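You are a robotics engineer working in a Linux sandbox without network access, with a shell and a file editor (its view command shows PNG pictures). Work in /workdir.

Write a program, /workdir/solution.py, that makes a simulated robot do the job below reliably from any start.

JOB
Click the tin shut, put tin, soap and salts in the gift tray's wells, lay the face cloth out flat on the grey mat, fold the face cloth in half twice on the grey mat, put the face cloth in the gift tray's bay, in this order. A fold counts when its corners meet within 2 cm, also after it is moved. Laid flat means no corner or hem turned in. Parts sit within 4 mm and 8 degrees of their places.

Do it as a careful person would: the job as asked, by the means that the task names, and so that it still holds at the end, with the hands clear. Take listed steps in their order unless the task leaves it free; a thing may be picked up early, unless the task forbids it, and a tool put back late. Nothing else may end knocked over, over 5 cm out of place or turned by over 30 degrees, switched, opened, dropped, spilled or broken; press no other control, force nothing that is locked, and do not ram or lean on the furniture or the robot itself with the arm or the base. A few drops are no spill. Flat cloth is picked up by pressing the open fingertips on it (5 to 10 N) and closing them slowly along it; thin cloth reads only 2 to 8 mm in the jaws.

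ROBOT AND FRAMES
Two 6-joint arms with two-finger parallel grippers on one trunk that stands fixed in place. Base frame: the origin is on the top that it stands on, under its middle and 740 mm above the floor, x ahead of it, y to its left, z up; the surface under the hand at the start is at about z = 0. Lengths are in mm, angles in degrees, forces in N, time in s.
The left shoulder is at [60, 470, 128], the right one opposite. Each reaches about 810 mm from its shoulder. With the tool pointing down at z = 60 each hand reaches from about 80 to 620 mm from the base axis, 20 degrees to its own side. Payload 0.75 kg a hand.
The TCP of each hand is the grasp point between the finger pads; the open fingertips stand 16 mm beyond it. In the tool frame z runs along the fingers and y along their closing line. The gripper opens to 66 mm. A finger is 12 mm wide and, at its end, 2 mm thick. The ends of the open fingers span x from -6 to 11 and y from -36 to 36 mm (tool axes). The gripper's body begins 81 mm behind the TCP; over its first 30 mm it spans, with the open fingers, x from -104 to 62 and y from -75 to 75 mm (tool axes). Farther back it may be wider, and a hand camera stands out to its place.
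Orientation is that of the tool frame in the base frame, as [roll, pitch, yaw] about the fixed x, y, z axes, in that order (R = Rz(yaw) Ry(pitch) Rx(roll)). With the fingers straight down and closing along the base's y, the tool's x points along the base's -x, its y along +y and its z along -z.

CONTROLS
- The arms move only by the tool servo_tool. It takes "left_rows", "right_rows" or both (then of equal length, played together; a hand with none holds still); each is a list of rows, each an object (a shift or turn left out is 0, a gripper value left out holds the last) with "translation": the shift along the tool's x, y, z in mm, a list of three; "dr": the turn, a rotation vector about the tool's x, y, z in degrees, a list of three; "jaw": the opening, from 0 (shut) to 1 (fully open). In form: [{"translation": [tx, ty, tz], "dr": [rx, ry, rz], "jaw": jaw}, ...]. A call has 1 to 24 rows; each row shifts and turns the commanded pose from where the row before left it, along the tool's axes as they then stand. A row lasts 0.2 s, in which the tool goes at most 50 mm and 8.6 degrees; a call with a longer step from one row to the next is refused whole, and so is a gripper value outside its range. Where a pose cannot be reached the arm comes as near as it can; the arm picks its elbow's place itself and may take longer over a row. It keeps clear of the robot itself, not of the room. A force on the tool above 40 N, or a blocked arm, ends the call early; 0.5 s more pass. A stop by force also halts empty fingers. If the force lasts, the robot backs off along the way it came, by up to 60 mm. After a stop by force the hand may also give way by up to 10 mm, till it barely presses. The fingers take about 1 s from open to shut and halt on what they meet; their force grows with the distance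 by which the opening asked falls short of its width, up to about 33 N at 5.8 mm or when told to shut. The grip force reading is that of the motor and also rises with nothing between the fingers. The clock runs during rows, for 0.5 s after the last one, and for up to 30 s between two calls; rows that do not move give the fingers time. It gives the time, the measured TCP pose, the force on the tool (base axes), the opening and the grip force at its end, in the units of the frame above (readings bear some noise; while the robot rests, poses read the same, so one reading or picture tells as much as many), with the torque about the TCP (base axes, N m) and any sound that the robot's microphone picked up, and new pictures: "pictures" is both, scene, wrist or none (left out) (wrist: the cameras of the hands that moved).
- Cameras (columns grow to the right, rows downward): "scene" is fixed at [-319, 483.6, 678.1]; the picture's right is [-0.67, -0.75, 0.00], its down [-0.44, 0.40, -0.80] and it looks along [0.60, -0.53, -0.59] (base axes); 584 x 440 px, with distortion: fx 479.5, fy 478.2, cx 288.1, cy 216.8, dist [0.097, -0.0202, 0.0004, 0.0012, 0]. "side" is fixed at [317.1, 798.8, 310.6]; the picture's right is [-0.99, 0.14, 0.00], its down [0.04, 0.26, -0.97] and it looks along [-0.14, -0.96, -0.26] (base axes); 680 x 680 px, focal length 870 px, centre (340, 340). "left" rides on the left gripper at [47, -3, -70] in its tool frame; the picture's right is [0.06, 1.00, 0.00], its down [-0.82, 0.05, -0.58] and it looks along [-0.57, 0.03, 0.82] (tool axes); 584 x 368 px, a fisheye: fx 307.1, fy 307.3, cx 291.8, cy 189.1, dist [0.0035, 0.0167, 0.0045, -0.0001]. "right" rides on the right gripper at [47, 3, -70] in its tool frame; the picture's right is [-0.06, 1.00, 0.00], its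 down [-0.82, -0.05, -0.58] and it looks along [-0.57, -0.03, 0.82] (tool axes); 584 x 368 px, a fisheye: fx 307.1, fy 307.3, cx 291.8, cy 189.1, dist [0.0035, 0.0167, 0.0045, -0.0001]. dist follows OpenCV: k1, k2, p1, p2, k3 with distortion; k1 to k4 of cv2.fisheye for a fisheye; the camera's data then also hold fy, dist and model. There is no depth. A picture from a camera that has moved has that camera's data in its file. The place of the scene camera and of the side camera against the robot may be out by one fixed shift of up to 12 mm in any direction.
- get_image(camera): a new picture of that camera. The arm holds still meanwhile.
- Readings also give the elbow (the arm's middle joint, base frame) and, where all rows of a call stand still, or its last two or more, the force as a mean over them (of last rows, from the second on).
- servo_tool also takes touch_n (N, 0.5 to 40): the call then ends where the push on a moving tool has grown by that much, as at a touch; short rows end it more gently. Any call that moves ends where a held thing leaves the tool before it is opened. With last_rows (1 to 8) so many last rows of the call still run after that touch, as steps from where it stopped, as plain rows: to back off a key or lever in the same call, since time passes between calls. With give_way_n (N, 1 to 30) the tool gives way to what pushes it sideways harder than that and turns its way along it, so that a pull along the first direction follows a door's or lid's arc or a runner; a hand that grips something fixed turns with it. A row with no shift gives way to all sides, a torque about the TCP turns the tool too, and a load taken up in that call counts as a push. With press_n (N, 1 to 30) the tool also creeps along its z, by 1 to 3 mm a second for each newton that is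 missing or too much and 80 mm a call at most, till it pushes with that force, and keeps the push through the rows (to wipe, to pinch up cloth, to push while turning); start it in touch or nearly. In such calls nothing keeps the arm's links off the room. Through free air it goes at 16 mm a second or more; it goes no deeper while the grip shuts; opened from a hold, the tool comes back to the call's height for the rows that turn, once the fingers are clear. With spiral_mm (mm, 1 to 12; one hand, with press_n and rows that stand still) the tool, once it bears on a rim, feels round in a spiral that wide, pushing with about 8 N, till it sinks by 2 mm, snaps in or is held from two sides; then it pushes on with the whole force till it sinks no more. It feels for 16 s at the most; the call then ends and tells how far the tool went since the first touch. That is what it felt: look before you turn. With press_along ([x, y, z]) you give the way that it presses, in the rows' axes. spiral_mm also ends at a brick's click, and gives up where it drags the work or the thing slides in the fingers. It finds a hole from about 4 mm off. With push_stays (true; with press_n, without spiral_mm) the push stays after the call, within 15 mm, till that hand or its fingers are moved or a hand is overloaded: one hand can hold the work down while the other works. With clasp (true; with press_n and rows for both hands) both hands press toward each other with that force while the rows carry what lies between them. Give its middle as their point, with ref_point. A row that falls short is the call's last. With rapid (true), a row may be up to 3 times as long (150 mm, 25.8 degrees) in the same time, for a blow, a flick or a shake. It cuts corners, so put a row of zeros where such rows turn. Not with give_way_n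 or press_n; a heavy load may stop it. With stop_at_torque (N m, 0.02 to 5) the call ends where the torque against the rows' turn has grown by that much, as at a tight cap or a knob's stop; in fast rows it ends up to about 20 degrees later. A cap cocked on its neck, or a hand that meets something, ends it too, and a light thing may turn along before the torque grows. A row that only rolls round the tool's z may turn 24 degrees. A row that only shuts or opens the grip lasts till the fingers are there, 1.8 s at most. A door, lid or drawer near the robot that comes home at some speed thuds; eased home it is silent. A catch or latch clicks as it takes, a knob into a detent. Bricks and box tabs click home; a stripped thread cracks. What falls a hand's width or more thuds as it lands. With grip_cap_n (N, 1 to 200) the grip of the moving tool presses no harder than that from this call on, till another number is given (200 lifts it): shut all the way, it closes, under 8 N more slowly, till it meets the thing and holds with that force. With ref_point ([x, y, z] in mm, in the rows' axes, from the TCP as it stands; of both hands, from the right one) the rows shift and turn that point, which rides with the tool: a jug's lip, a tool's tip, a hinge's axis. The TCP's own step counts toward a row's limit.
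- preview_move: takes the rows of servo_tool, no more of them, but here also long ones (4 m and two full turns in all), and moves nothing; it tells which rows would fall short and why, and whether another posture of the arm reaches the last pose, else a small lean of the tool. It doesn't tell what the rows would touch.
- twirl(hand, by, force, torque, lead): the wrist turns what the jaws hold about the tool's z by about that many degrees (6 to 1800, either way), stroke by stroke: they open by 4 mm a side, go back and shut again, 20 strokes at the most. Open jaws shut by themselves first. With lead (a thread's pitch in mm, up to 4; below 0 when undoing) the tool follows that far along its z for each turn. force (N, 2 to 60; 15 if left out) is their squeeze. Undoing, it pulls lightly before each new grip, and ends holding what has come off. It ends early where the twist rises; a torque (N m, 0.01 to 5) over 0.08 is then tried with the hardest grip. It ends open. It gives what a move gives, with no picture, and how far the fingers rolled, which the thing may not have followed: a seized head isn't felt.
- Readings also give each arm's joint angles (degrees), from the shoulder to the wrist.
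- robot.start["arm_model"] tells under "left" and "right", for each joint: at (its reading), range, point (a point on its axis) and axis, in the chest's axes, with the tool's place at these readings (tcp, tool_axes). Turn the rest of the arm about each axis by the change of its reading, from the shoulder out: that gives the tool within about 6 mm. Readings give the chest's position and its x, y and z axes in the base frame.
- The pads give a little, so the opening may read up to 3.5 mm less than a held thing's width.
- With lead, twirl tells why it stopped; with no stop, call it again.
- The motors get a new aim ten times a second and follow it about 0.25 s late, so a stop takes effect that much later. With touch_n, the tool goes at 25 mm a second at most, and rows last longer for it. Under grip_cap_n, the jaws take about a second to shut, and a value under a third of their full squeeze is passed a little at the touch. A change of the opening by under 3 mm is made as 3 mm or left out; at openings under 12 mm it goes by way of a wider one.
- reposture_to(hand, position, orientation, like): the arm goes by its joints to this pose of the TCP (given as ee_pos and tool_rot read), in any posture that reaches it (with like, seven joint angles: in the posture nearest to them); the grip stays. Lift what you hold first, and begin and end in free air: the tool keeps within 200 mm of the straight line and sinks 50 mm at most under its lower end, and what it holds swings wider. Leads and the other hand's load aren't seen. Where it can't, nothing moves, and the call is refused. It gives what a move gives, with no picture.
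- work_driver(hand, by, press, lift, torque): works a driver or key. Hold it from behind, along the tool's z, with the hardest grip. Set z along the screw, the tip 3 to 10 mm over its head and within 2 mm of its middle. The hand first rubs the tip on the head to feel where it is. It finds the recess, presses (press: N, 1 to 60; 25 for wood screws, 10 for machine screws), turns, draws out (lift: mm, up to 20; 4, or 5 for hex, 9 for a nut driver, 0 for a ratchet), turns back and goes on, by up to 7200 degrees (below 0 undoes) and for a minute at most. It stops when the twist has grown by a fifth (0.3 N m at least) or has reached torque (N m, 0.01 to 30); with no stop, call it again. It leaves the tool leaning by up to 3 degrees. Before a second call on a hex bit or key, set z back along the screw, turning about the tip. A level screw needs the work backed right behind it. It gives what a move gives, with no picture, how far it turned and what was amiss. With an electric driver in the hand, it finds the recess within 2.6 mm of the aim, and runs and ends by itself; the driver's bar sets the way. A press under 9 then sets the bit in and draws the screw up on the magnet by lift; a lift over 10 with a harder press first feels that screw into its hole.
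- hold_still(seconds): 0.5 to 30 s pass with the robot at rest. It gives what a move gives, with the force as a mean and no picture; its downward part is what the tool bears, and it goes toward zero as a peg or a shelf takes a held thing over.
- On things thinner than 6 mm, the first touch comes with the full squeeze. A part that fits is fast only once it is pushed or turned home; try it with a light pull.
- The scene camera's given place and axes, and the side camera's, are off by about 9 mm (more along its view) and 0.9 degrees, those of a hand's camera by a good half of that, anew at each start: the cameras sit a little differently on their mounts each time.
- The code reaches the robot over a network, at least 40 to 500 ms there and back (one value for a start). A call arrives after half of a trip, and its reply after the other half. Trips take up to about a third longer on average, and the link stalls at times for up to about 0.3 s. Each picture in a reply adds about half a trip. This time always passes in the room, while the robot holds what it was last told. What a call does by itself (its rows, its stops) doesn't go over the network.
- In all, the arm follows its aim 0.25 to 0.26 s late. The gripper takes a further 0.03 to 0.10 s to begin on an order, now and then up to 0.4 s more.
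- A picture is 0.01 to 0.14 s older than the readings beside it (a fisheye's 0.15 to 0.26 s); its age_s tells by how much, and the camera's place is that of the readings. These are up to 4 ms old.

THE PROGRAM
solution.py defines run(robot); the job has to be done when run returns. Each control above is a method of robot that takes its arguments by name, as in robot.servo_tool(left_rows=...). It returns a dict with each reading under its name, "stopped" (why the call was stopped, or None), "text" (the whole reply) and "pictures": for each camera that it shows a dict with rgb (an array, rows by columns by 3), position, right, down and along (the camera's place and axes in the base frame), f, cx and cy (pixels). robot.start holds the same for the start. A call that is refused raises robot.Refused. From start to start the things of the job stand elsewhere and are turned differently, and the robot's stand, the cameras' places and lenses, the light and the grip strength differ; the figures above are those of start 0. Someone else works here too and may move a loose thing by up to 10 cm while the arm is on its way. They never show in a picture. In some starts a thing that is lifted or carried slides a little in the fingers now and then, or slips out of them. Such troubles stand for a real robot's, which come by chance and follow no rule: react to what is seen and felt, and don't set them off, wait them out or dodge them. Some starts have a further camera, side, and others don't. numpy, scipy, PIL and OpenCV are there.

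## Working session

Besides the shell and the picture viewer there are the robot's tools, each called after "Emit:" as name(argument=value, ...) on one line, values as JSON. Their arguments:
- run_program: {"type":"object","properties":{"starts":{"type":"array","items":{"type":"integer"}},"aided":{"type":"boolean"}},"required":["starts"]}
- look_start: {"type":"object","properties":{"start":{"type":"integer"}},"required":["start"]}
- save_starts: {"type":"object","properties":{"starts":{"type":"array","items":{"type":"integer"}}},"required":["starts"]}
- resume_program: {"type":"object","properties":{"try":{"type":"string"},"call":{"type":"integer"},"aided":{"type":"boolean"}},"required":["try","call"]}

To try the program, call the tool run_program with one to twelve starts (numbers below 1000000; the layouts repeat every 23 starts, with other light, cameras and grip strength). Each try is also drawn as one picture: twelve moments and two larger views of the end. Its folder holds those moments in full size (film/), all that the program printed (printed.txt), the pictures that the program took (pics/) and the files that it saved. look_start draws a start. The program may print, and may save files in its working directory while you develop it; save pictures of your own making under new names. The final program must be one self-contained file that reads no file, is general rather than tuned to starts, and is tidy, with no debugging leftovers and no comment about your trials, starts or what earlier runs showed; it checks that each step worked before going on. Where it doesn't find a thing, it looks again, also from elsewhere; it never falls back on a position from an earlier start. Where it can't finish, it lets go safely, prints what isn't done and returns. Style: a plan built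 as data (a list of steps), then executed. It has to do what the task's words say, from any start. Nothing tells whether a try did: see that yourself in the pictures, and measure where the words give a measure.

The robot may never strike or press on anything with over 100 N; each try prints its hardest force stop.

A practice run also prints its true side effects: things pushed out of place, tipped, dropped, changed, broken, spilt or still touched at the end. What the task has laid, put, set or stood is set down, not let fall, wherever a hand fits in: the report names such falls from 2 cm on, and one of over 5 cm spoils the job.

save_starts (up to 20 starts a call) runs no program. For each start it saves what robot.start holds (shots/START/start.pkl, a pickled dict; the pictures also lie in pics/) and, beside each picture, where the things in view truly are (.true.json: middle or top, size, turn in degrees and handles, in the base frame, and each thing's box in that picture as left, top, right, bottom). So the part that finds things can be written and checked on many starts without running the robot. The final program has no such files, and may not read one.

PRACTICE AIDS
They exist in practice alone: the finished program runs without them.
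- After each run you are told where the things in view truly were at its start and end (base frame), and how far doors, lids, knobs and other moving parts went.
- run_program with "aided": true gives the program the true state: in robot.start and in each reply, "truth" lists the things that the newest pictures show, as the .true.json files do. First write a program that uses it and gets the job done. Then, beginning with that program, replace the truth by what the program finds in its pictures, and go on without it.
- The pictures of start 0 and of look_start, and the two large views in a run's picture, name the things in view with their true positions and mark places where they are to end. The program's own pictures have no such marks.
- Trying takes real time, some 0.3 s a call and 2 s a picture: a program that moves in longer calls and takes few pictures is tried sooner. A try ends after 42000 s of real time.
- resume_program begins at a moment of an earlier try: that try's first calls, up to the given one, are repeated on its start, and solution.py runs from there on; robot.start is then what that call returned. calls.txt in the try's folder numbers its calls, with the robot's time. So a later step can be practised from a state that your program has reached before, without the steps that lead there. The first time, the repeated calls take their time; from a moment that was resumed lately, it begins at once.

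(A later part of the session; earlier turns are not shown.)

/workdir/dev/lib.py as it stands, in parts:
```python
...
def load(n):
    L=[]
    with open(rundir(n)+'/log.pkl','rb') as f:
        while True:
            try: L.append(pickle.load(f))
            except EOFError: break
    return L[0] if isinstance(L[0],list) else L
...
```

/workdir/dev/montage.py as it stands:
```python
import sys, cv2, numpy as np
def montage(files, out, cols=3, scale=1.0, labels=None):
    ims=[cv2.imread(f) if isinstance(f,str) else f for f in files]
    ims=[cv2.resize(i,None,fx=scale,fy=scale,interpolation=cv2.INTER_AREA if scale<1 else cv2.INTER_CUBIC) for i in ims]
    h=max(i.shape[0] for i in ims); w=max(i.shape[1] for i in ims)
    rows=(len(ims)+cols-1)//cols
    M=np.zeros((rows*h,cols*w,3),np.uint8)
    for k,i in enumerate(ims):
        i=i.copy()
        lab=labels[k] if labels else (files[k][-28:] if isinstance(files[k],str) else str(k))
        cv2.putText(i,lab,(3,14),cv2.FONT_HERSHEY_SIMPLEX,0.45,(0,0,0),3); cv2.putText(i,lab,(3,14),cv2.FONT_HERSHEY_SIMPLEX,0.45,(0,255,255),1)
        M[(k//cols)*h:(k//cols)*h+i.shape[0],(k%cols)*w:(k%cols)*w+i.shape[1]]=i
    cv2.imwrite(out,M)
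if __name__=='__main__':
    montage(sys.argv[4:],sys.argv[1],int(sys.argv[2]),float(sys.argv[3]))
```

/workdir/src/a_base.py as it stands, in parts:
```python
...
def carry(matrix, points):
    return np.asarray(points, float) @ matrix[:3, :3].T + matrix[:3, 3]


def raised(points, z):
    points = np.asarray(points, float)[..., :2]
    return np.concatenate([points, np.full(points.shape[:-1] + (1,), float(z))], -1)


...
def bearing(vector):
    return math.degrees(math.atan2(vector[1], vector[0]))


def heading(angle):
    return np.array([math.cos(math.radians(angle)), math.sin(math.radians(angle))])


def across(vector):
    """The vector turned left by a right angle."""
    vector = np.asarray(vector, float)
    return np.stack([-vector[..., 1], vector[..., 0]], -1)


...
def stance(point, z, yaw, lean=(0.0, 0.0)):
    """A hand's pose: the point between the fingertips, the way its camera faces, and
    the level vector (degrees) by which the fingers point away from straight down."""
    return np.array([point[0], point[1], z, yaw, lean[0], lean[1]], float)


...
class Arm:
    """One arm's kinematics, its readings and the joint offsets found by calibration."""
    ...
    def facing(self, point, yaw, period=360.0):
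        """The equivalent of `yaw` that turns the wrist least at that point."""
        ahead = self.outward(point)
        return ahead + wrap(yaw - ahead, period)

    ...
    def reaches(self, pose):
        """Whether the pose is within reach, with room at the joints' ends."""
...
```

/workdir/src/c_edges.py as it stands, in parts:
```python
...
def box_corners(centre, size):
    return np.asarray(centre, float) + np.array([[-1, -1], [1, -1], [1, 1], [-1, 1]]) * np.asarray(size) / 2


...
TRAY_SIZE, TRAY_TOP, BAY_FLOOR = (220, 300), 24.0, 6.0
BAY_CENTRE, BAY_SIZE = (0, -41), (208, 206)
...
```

View /workdir/tmp/m1.png

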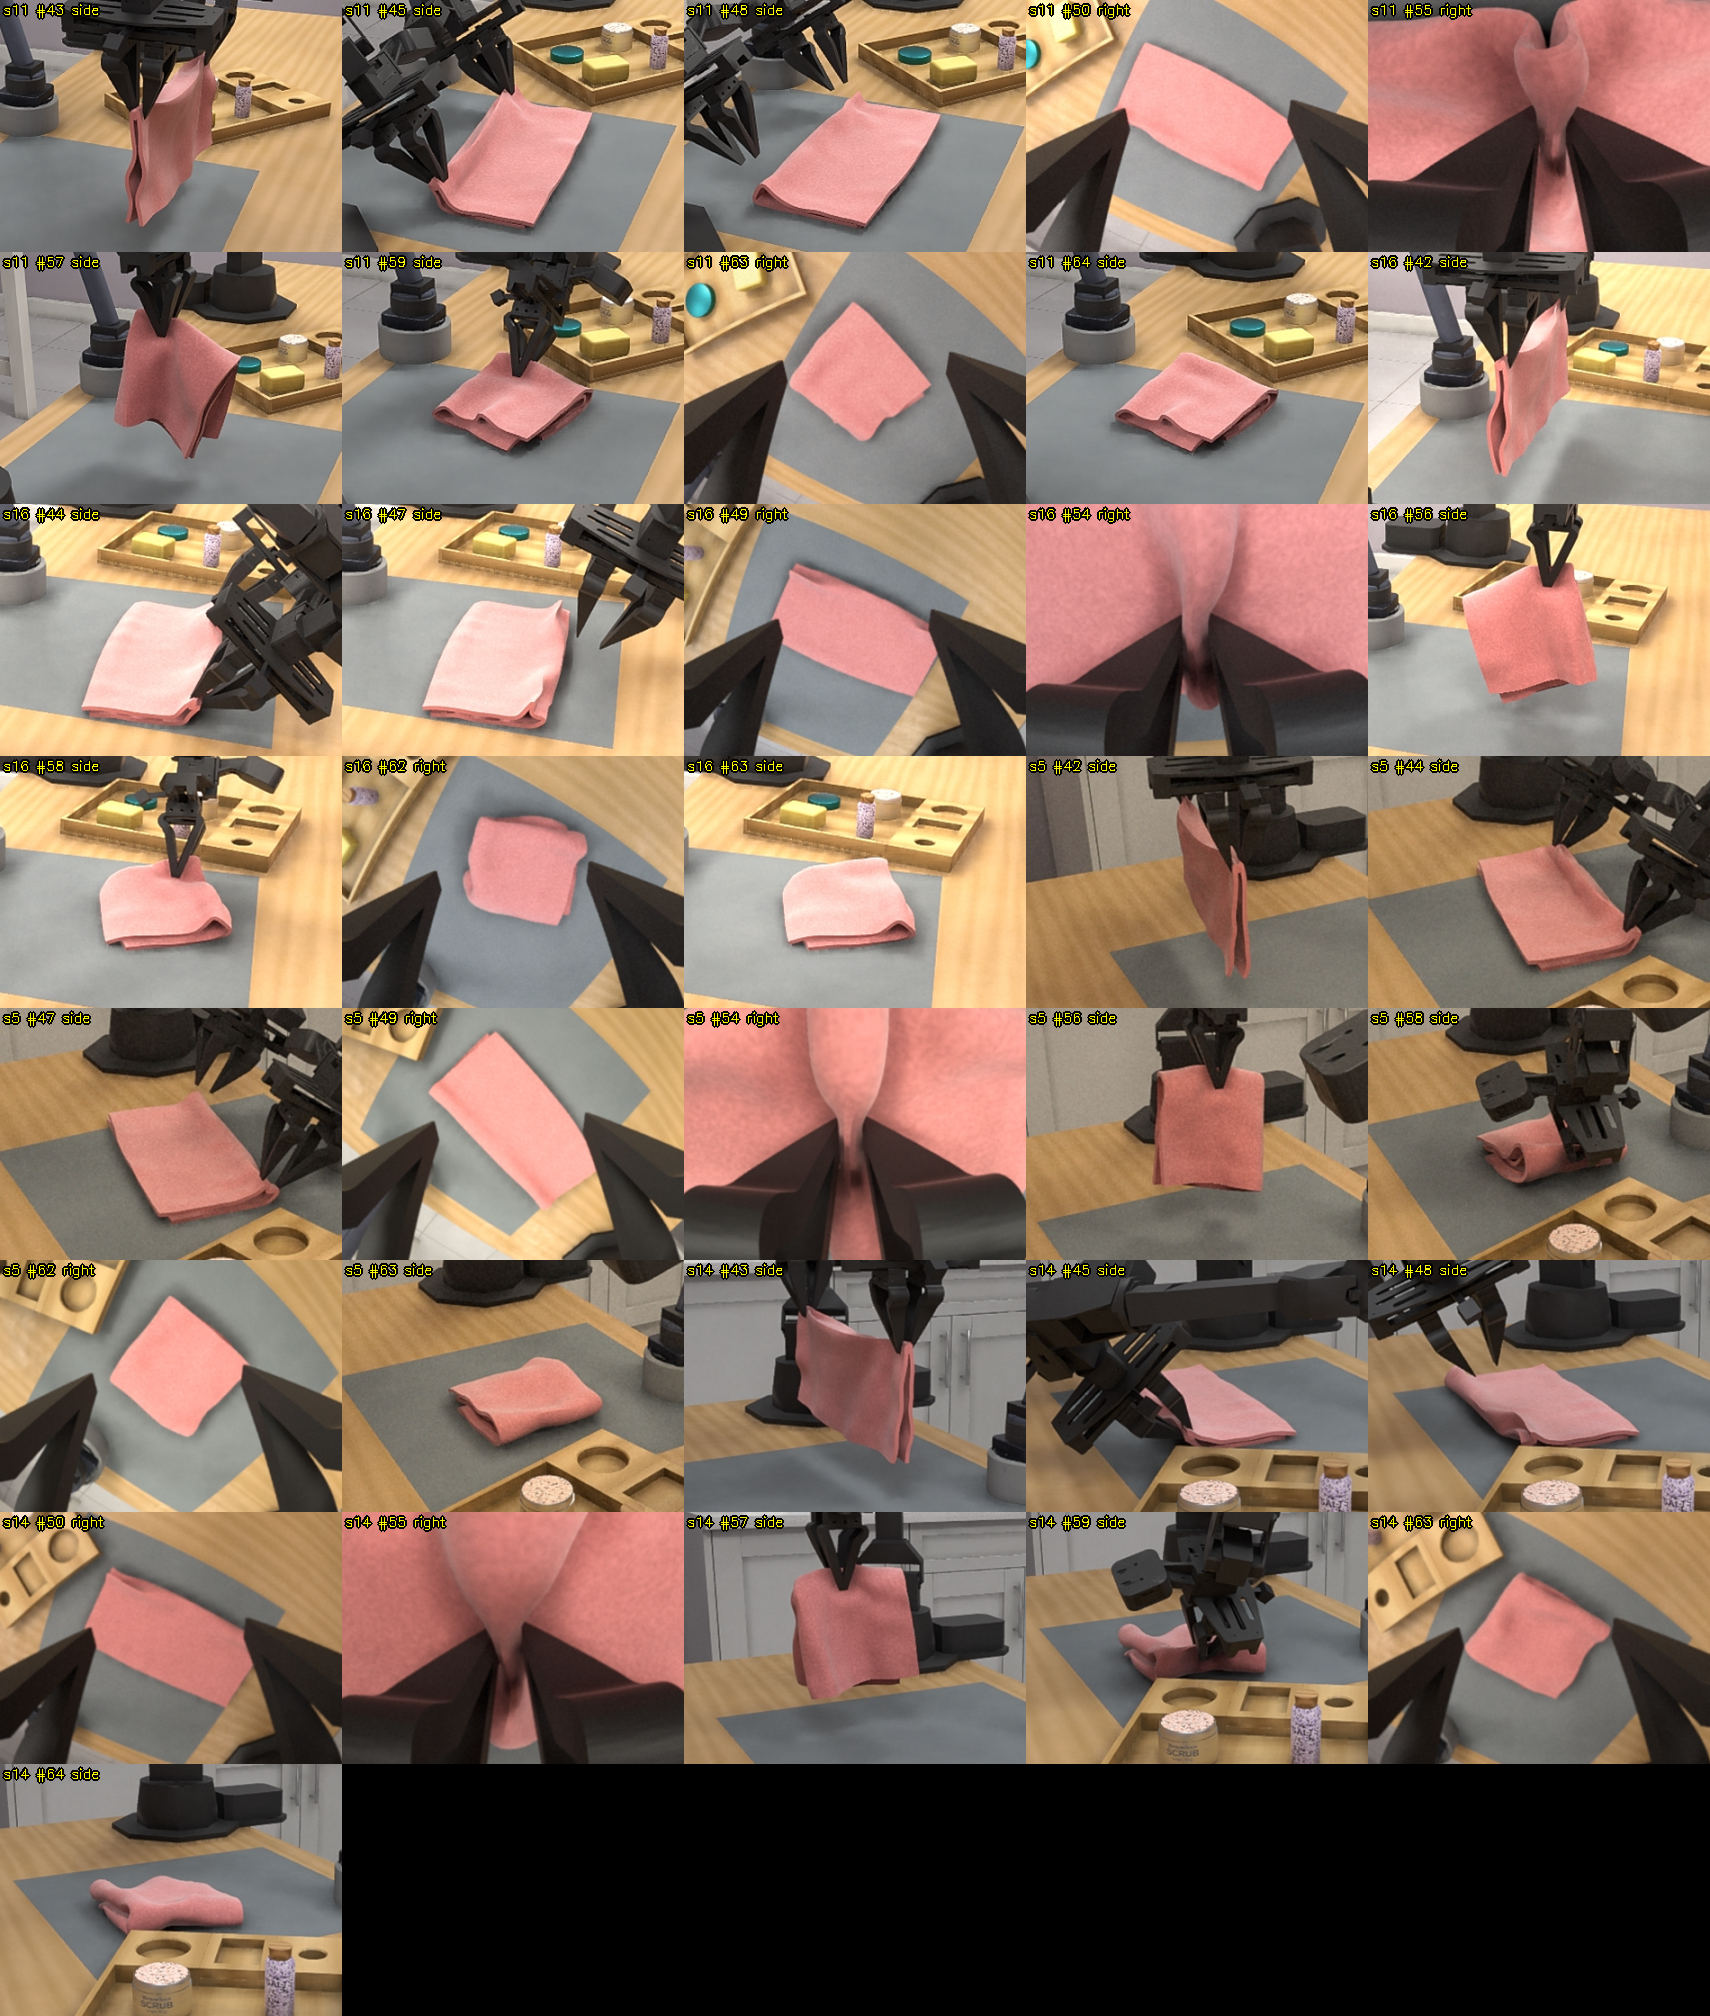

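```bash
cd /workdir
python3 - <<'E'
exec(open('/workdir/dev/lib.py').read())
st=pickle.load(open('shots/0/start.pkl','rb')); L=Arm('left',st); R=Arm('right',st)
print(L.limits.tolist(), L.span, L.hand_length)
for arm,p,dirs in ((R,(230,-120),(-90,0,180,90)),(L,(230,-120),(-90,0,180)),(L,(280,200),(-90,0,180,90))):
    for d in dirs:
        for yaw in (d+90,d-90):
            ok=[t for t in range(0,91,5) if arm.reaches(stance(p,30,arm.facing(p,yaw),heading(d)*t))]
            print(arm.side,p,'fingers toward',d,'yaw',yaw,ok[:1],ok[-1:])
cals=json.load(open('dev/cals.json'))
for s,(k,c) in sorted(cals.items(),key=lambda x:int(x[0])):
    T=np.array(c['tray']); m=np.array(c['mat'])[:2,3]; P=carry(T,raised(box_corners((0,0),TRAY_SIZE),0)); i=P[:,1].argmin()
    print(s,'mat',m.round(),'tray low',P[i,:2].round(),'room',round(P[i,1]-(m[1]+108)),'wells dir',round(bearing(T[:,1])),'bay',carry(T,raised(BAY_CENTRE,0))[:2].round())
E
```

```text
[[-175.0, 175.0], [-104.0, 70.0], [2.0, 178.0], [-175.0, 175.0], [-105.0, 126.0], [-175.0, 175.0]] 605.923251092752 199.7290414583117
right (230, -120) fingers toward -90 yaw 0 [0] [50]
right (230, -120) fingers toward -90 yaw -180 [0] [50]
right (230, -120) fingers toward 0 yaw 90 [0] [90]
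right (230, -120) fingers toward 0 yaw -90 [0] [10]
right (230, -120) fingers toward 180 yaw 270 [0] [80]
right (230, -120) fingers toward 180 yaw 90 [0] [80]
right (230, -120) fingers toward 90 yaw 180 [0] [30]
right (230, -120) fingers toward 90 yaw 0 [0] [90]
left (230, -120) fingers toward -90 yaw 0 [10] [90]
left (230, -120) fingers toward -90 yaw -180 [10] [45]
left (230, -120) fingers toward 0 yaw 90 [] []
left (230, -120) fingers toward 0 yaw -90 [] []
left (230, -120) fingers toward 180 yaw 270 [] []
left (230, -120) fingers toward 180 yaw 90 [] []
left (280, 200) fingers toward -90 yaw 0 [0] [90]
left (280, 200) fingers toward -90 yaw -180 [0] [25]
left (280, 200) fingers toward 0 yaw 90 [0] [15]
left (280, 200) fingers toward 0 yaw -90 [0] [90]
left (280, 200) fingers toward 180 yaw 270 [0] [75]
left (280, 200) fingers toward 180 yaw 90 [0] [75]
left (280, 200) fingers toward 90 yaw 180 [0] [65]
left (280, 200) fingers toward 90 yaw 0 [0] [65]
0 mat [ 190. -158.] tray low [292.  -8.] room 42 wells dir -122 bay [300. 213.]
1 mat [ 178. -110.] tray low [396.  20.] room 22 wells dir 178 bay [292. 134.]
2 mat [ 185. -113.] tray low [270.  72.] room 77 wells dir 121 bay [308. 222.]
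3 mat [ 193. -210.] tray low [397.  68.] room 171 wells dir -6 bay [219. 199.]
4 mat [ 182. -212.] tray low [54. 93.] room 197 wells dir 3 bay [156. 209.]
5 mat [183. -60.] tray low [168.  79.] room 31 wells dir -166 bay [327. 232.]
6 mat [ 179. -112.] tray low [139.  24.] room 28 wells dir -83 bay [223. 227.]
7 mat [ 182. -208.] tray low [153.  30.] room 130 wells dir -86 bay [248. 229.]
8 mat [ 190. -160.] tray low [ 280. -126.] room -74 wells dir 132 bay [290.  29.]
9 mat [ 187. -208.] tray low [281.  37.] room 137 wells dir -45 bay [225. 251.]
10 mat [ 182. -110.] tray low [352.  42.] room 43 wells dir 82 bay [259. 166.]
11 mat [ 190. -211.] tray low [259. -16.] room 87 wells dir 52 bay [240. 138.]
12 mat [ 190. -212.] tray low [111.  66.] room 170 wells dir 14 bay [189. 199.]
13 mat [ 187. -211.] tray low [257.  15.] room 119 wells dir 129 bay [274. 169.]
14 mat [ 182. -109.] tray low [319.  16.] room 17 wells dir -124 bay [334. 236.]
15 mat [ 188. -112.] tray low [ 301. -108.] room -105 wells dir 134 bay [303.  46.]
16 mat [ 189. -110.] tray low [387.  84.] room 86 wells dir -12 bay [222. 230.]
```

```bash
cd /workdir; ls src dev runs | head -120; wc -l src/*.py dev/x.py dev/e10.py
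```

```text
dev:
build.sh
cals.json
cals.py
e1.py
e10.py
e2.py
e3.py
e4.py
e5.py
e6.py
e7.py
e8.py
e9.py
geo.py
kin.py
lib.py
logwrap.py
matfit.py
mkcal.py
montage.py
pics.py
seq.py
stage.py
t1.py
t10.py
t11.py
t12.py
t13.py
t14.py
t15.py
t16.py
t17.py
t18.py
t19.py
t2.py
t20.py
t3.py
t4.py
t5.py
t6.py
t7.py
t8.py
t9.py
trayfit.py
x.py
xlib.py

runs:
002_start0
003_start0
004_start1
004_start11
004_start14
004_start15
004_start17
004_start19
004_start3
004_start8
005_start1
005_start10
005_start12
005_start2
005_start3
005_start4
005_start5
005_start6
006_start1
006_start10
006_start12
006_start2
006_start3
006_start4
006_start5
006_start6
007_start0
007_start1
007_start10
007_start11
007_start12
007_start2
007_start3
007_start4
007_start5
007_start6
007_start7
007_start9
008_start0
008_start1
008_start10
008_start11
008_start12
008_start2
008_start3
008_start4
008_start5
008_start6
008_start7
008_start9
009_start0
009_start1
009_start2
009_start3
009_start4
009_start5
010_start0
010_start1
010_start2
010_start3
010_start4
010_start5
011_start13
011_start14
011_start15
011_start16
011_start3
011_start4
011_start6
011_start7
011_start8
  260 src/a_base.py
   84 src/b_rig.py
  230 src/c_edges.py
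  226 src/d_world.py
   91 src/e_cloth_view.py
  142 src/f_parts_view.py
  334 src/g_packer.py
  103 dev/x.py
   24 dev/e10.py
 1494 total
```

```bash
cd /workdir; cat src/a_base.py src/b_rig.py
```

```text
import copy
import math

import cv2
import numpy as np
from scipy import ndimage
from scipy.optimize import least_squares
from scipy.spatial.transform import Rotation


class Trouble(Exception):
    """A step that could not be done."""


# ---------------------------------------------------------------- geometry

def turn(vector):
    """Rotation matrix of a rotation vector in degrees."""
    return cv2.Rodrigues(np.radians(np.asarray(vector, float)))[0]


def turn_of(matrix):
    return np.degrees(Rotation.from_matrix(matrix).as_rotvec())


def frame(position, rotation=None):
    matrix = np.eye(4)
    matrix[:3, 3] = position
    if rotation is not None:
        matrix[:3, :3] = rotation
    return matrix


def flat_frame(x, y, yaw, z=0.0):
    return frame([x, y, z], turn([0, 0, yaw]))


def nudge(step):
    """The frame of a shift and a rotation vector, six numbers."""
    return frame(step[:3], turn(step[3:]))


def inverse(matrix):
    return frame(-matrix[:3, :3].T @ matrix[:3, 3], matrix[:3, :3].T)


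def carry(matrix, points):
    return np.asarray(points, float) @ matrix[:3, :3].T + matrix[:3, 3]


def raised(points, z):
    points = np.asarray(points, float)[..., :2]
    return np.concatenate([points, np.full(points.shape[:-1] + (1,), float(z))], -1)


def norm(vector):
    return np.linalg.norm(vector, axis=-1)


def unit(vector):
    vector = np.asarray(vector, float)
    return vector / (norm(vector)[..., None] + 1e-12)


def bearing(vector):
    return math.degrees(math.atan2(vector[1], vector[0]))


def heading(angle):
    return np.array([math.cos(math.radians(angle)), math.sin(math.radians(angle))])


def across(vector):
    """The vector turned left by a right angle."""
    vector = np.asarray(vector, float)
    return np.stack([-vector[..., 1], vector[..., 0]], -1)


def wrap(angle, period=360.0):
    return (angle + period / 2) % period - period / 2


# ---------------------------------------------------------------- cameras

class Camera:
    """A picture with its lens; `place` takes camera axes to the base frame."""

    def __init__(self, picture):
        axes = np.array([picture["right"], picture["down"], picture["along"]], float).T
        self.rgb = np.asarray(picture["rgb"])
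        self.place = frame(picture["position"], Rotation.from_matrix(axes).as_matrix())
        self.focal = np.array([picture["f"], picture.get("fy", picture["f"])], float)
        self.centre = np.array([picture["cx"], picture["cy"]], float)
        self.dist = np.array(picture.get("dist", np.zeros(5)), float)
        self.fisheye = picture.get("model") == "fisheye"

    def _stretch(self, angle):
        k, square = self.dist, angle * angle
        return 1 + square * (k[0] + square * (k[1] + square * (k[2] + square * k[3])))

    def project(self, local):
        """Pixels of points given in camera axes."""
        if self.fisheye:
            radius = np.hypot(local[..., 0], local[..., 1]) + 1e-9
            angle = np.arctan2(radius, local[..., 2])
            flat = local[..., :2] * (angle * self._stretch(angle) / radius)[..., None]
        else:
            k, depth = self.dist, np.maximum(local[..., 2], 1e-3)
            x, y = local[..., 0] / depth, local[..., 1] / depth
            square = np.minimum(x * x + y * y, 2.0)
            gain = 1 + square * (k[0] + square * (k[1] + square * k[4]))
            flat = np.stack([x * gain + 2 * k[2] * x * y + k[3] * (square + 2 * x * x),
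                             y * gain + k[2] * (square + 2 * y * y) + 2 * k[3] * x * y], -1)
        return flat * self.focal + self.centre

    def pixels(self, points):
        return self.project(carry(inverse(self.place), points))

    def rays(self, pixels):
        """Unit rays of pixels, in camera axes."""
        pixels = np.asarray(pixels, float)
        flat = (pixels - self.centre) / self.focal
        if self.fisheye:
            radius = norm(flat) + 1e-9
            angle = radius
            for _ in range(8):
                angle = radius / self._stretch(angle)
            return np.concatenate([flat * (np.sin(angle) / radius)[..., None], np.cos(angle)[..., None]], -1)
        rays = raised(flat, 1)
        for _ in range(6):
            rays[..., :2] += (pixels - self.project(rays)) / self.focal
        return unit(rays)

    def on_plane(self, pixels, z):
        """Where the pixels' rays meet the level plane at height z."""
        rays = self.rays(pixels) @ self.place[:3, :3].T
        return self.place[:3, 3] + rays * ((z - self.place[2, 3]) / np.minimum(rays[..., 2], -1e-3))[..., None]


# ---------------------------------------------------------------- arms

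DOWN = np.diag([-1.0, 1.0, -1.0])
TIP = np.array([3.5, 0.0, 15.5])
FULL_GAP = 66.0
JOINTS = [0, 1, 3, 4, 5, 6]
JOINT_LAG = np.array([0.1, 0.52, 0.35, 0.07, 0.1, 0.06])


def stance(point, z, yaw, lean=(0.0, 0.0)):
    """A hand's pose: the point between the fingertips, the way its camera faces, and
    the level vector (degrees) by which the fingers point away from straight down."""
    return np.array([point[0], point[1], z, yaw, lean[0], lean[1]], float)


def tool_frame(pose):
    rotation = turn([pose[5], -pose[4], 0]) @ turn([0, 0, pose[3]]) @ DOWN
    return frame(pose[:3] - rotation @ TIP, rotation)


def shifted(pose, shift=(0.0, 0.0), up=0.0):
    return pose + np.array([shift[0], shift[1], up, 0, 0, 0])


class Arm:
    """One arm's kinematics, its readings and the joint offsets found by calibration."""

    def __init__(self, side, start):
        model = start["arm_model"][side]
        chest = frame(start["chest position"], np.array(start["chest axes"], float).T)
        self.side = side
        self.zero = np.array(model["at"], float)[JOINTS]
        self.limits = np.array(model["range"], float)[JOINTS]
        self.points = carry(chest, np.array(model["point"])[JOINTS])
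        self.axes = unit(np.array(model["axis"], float)[JOINTS]) @ chest[:3, :3].T
        self.home = chest @ frame(model["tcp"], Rotation.from_matrix(np.array(model["tool_axes"]).T).as_matrix())
        self.base = self.points[0, :2]
        self.span = norm(self.points[2] - self.points[1]) + norm(self.points[4] - self.points[2])
        self.hand_length = norm(self.home[:3, 3] - self.points[4])
        self.offsets = np.zeros(6)
        self.update(start)
        self.given_mount = inverse(self.read) @ Camera(start["pictures"][side]).place
        self.mount = self.given_mount
        self.goal = self.pose()
        self.aimed, self.drift = self.joints, np.zeros(6)

    def update(self, reply):
        side = self.side
        rotation = Rotation.from_euler("xyz", reply[side + "_tool_rot"], degrees=True).as_matrix()
        self.read = frame(reply[side + "_ee_pos"], rotation)
        self.joints = np.array(reply[side + "_joint angles"], float)[JOINTS]
        self.force = np.array(reply[side + "_ft_force"], float)
        self.gap = float(reply[side + "_finger_gap"])
        self.grip = float(reply[side + "_grasp_force"])

    def chain(self, joints):
        """The tool's frame and each joint's axis and point at these joint angles."""
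        moved, axes, points = np.eye(4), [], []
        for axis, point, angle in zip(self.axes, self.points, joints - self.zero):
            axes.append(moved[:3, :3] @ axis)
            points.append(carry(moved, point))
            rotation = turn(axis * angle)
            moved = moved @ frame(point - rotation @ point, rotation)
        return moved @ self.home, np.array(axes), np.array(points)

    def tool(self, joints):
        return self.chain(joints)[0]

    def solve(self, target, joints):
        """Joint angles for a tool frame, starting from `joints`, and the miss in mm."""
        for _ in range(40):
            now, axes, points = self.chain(joints)
            miss = np.r_[target[:3, 3] - now[:3, 3], 200 * np.radians(turn_of(target[:3, :3] @ now[:3, :3].T))]
            if norm(miss) < 0.02:
                break
            slope = np.r_[np.cross(axes, now[:3, 3] - points).T, 200 * axes.T]
            step = np.degrees(np.linalg.solve(slope.T @ slope + 25 * np.eye(6), slope.T @ miss))
            joints = np.clip(joints + step * min(1.0, 20 / np.abs(step).max()), *self.limits.T)
        return joints, norm(miss)

    def correction(self, joints, offsets=None):
        """Takes a frame on the hand from where it is read to where it truly is."""
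        offsets = self.offsets if offsets is None else offsets
        return self.tool(joints + offsets) @ inverse(self.tool(joints))

    def true_tool(self):
        return self.correction(self.joints) @ self.read

    def outward(self, point):
        """Bearing of a point from the arm's base."""
        return bearing(np.asarray(point[:2]) - self.base)

    def facing(self, point, yaw, period=360.0):
        """The equivalent of `yaw` that turns the wrist least at that point."""
        ahead = self.outward(point)
        return ahead + wrap(yaw - ahead, period)

    def pose(self):
        tool = self.true_tool()
        fingers = tool[:3, 2]
        lean = unit(fingers[:2]) * math.degrees(math.atan2(norm(fingers[:2]), -fingers[2]))
        upright = turn([lean[1], -lean[0], 0]).T @ tool[:3, :3]
        tip = carry(tool, TIP)
        return stance(tip, tip[2], self.facing(tip, bearing(-upright[:, 0])), lean)

    def posture(self, pose):
        """Joint angles for a pose, elbow up and wrist unflipped, and the miss in mm."""
        joints = self.zero.copy()
        swing = self.outward(pose) - self.outward(self.home[:3, 3])
        joints[0] += swing * self.axes[0, 2]
        joints[5] += (pose[3] - swing - bearing(-self.home[:3, 0])) * self.axes[5, 2]
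        return self.solve(tool_frame(pose), np.clip(joints, *self.limits.T))

    def reaches(self, pose):
        """Whether the pose is within reach, with room at the joints' ends."""
        wrist = carry(tool_frame(pose), [0, 0, -self.hand_length])
        if norm(wrist - self.points[1]) > self.span - 12 or abs(pose[3] - self.outward(pose)) > 175:
            return False
        joints, miss = self.posture(pose)
        room = np.minimum(joints - self.limits[:, 0], self.limits[:, 1] - joints)
        return bool(miss < 0.5 and room.min() > 6 and joints[4] > 12)


# ---------------------------------------------------------------- motion

class Rig:
    """Both arms, moved along paths of true poses."""

    def __init__(self, robot):
        self.robot = robot
        self.left, self.right = Arm("left", robot.start), Arm("right", robot.start)
        self.reply = robot.start
        self.snaps = 0

    def call(self, name, **arguments):
        self.reply = getattr(self.robot, name)(**arguments)
        for arm in (self.left, self.right):
            arm.update(self.reply)
        self.snaps += any("snap" in line or "click" in line
                          for line in self.reply["text"].splitlines() if line.startswith("heard"))
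        return self.reply

    def move(self, paths, speed=160.0, rest=1, jaw=None, **options):
        """Play `paths` (arm: list of poses, of equal length) together; True if not stopped."""
        tracks = {arm: [] for arm in paths}
        last = {arm: arm.goal for arm in paths}
        for poses in zip(*paths.values()):
            steps = [pose - last[arm] for arm, pose in zip(paths, poses)]
            count = max(1, *(math.ceil(max(norm(step[:3]) / (0.2 * speed), norm(step[3:]) / 7.0) - 1e-6)
                             for step in steps))
            for arm, step in zip(paths, steps):
                tracks[arm] += [last[arm] + step * (k + 1) / count for k in range(count)]
                last[arm] = tracks[arm][-1]
        return self.play({arm: track + track[-1:] * rest for arm, track in tracks.items()}, jaw, **options)

    def go(self, arm, *poses, **options):
        return self.move({arm: poses}, **options)

    def lower(self, arm, pose, heights, **options):
        """Come down on a pose by steps; each step mends what the joints' friction left of the last."""
        return all(self.go(arm, shifted(pose, up=height), speed=60, **options) for height in heights)

    def stay(self, arms, count=1, jaw=None, **options):
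        """Rows that stand still: to work the jaws, to press, or for a picture."""
        return self.play({arm: [None] * count for arm in arms}, jaw, **options)

    def play(self, tracks, jaw=None, pictures=None, **options):
        length = len(next(iter(tracks.values())))
        for first in range(0, length, 24):
            arguments = dict(options)
            if pictures and first + 24 >= length:
                arguments["pictures"] = pictures
            for arm, track in tracks.items():
                gaps = jaw.get(arm) if isinstance(jaw, dict) else jaw
                gaps = list(gaps) if np.ndim(gaps) else [gaps]
                gaps = (gaps + gaps[-1:] * length)[first:first + 24]
                arguments[arm.side + "_rows"] = self.rows(arm, track[first:first + 24], gaps)
            stopped = self.call("servo_tool", **arguments)["stopped"]
            if stopped or "press_n" in options:
                for arm in tracks:
                    arm.goal = arm.pose()
            if stopped:
                return False
        return True

    @staticmethod
    def rows(arm, track, gaps):
        """Rows that take the arm through true poses (None stands still), leading each joint by its lag."""
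        joints, _ = arm.solve(arm.read, arm.joints)
        joints = joints - 0.4 * np.clip(joints - arm.aimed, -0.2, 0.2)
        rows, command = [], arm.tool(joints + arm.drift * JOINT_LAG)
        for pose, gap in zip(track, gaps):
            shift = spin = np.zeros(3)
            if pose is not None:
                wanted = arm.solve(tool_frame(pose), joints + arm.offsets)[0] - arm.offsets
                arm.drift = np.clip(arm.drift + (wanted - joints) / 0.12, -1, 1)
                joints, arm.aimed, arm.goal = wanted, wanted, pose
                step = inverse(command) @ arm.tool(joints + arm.drift * JOINT_LAG)
                shift, spin = (part * min(1.0, most / (norm(part) + 1e-9))
                               for part, most in ((step[:3, 3], 49.5), (turn_of(step[:3, :3]), 8.5)))
                command = command @ nudge(np.r_[shift, spin])
            rows.append({"translation": shift.tolist(), "dr": spin.tolist()})
            if gap is not None:
                rows[-1]["jaw"] = float(np.clip(gap / FULL_GAP, 0, 1))
        return rows
```

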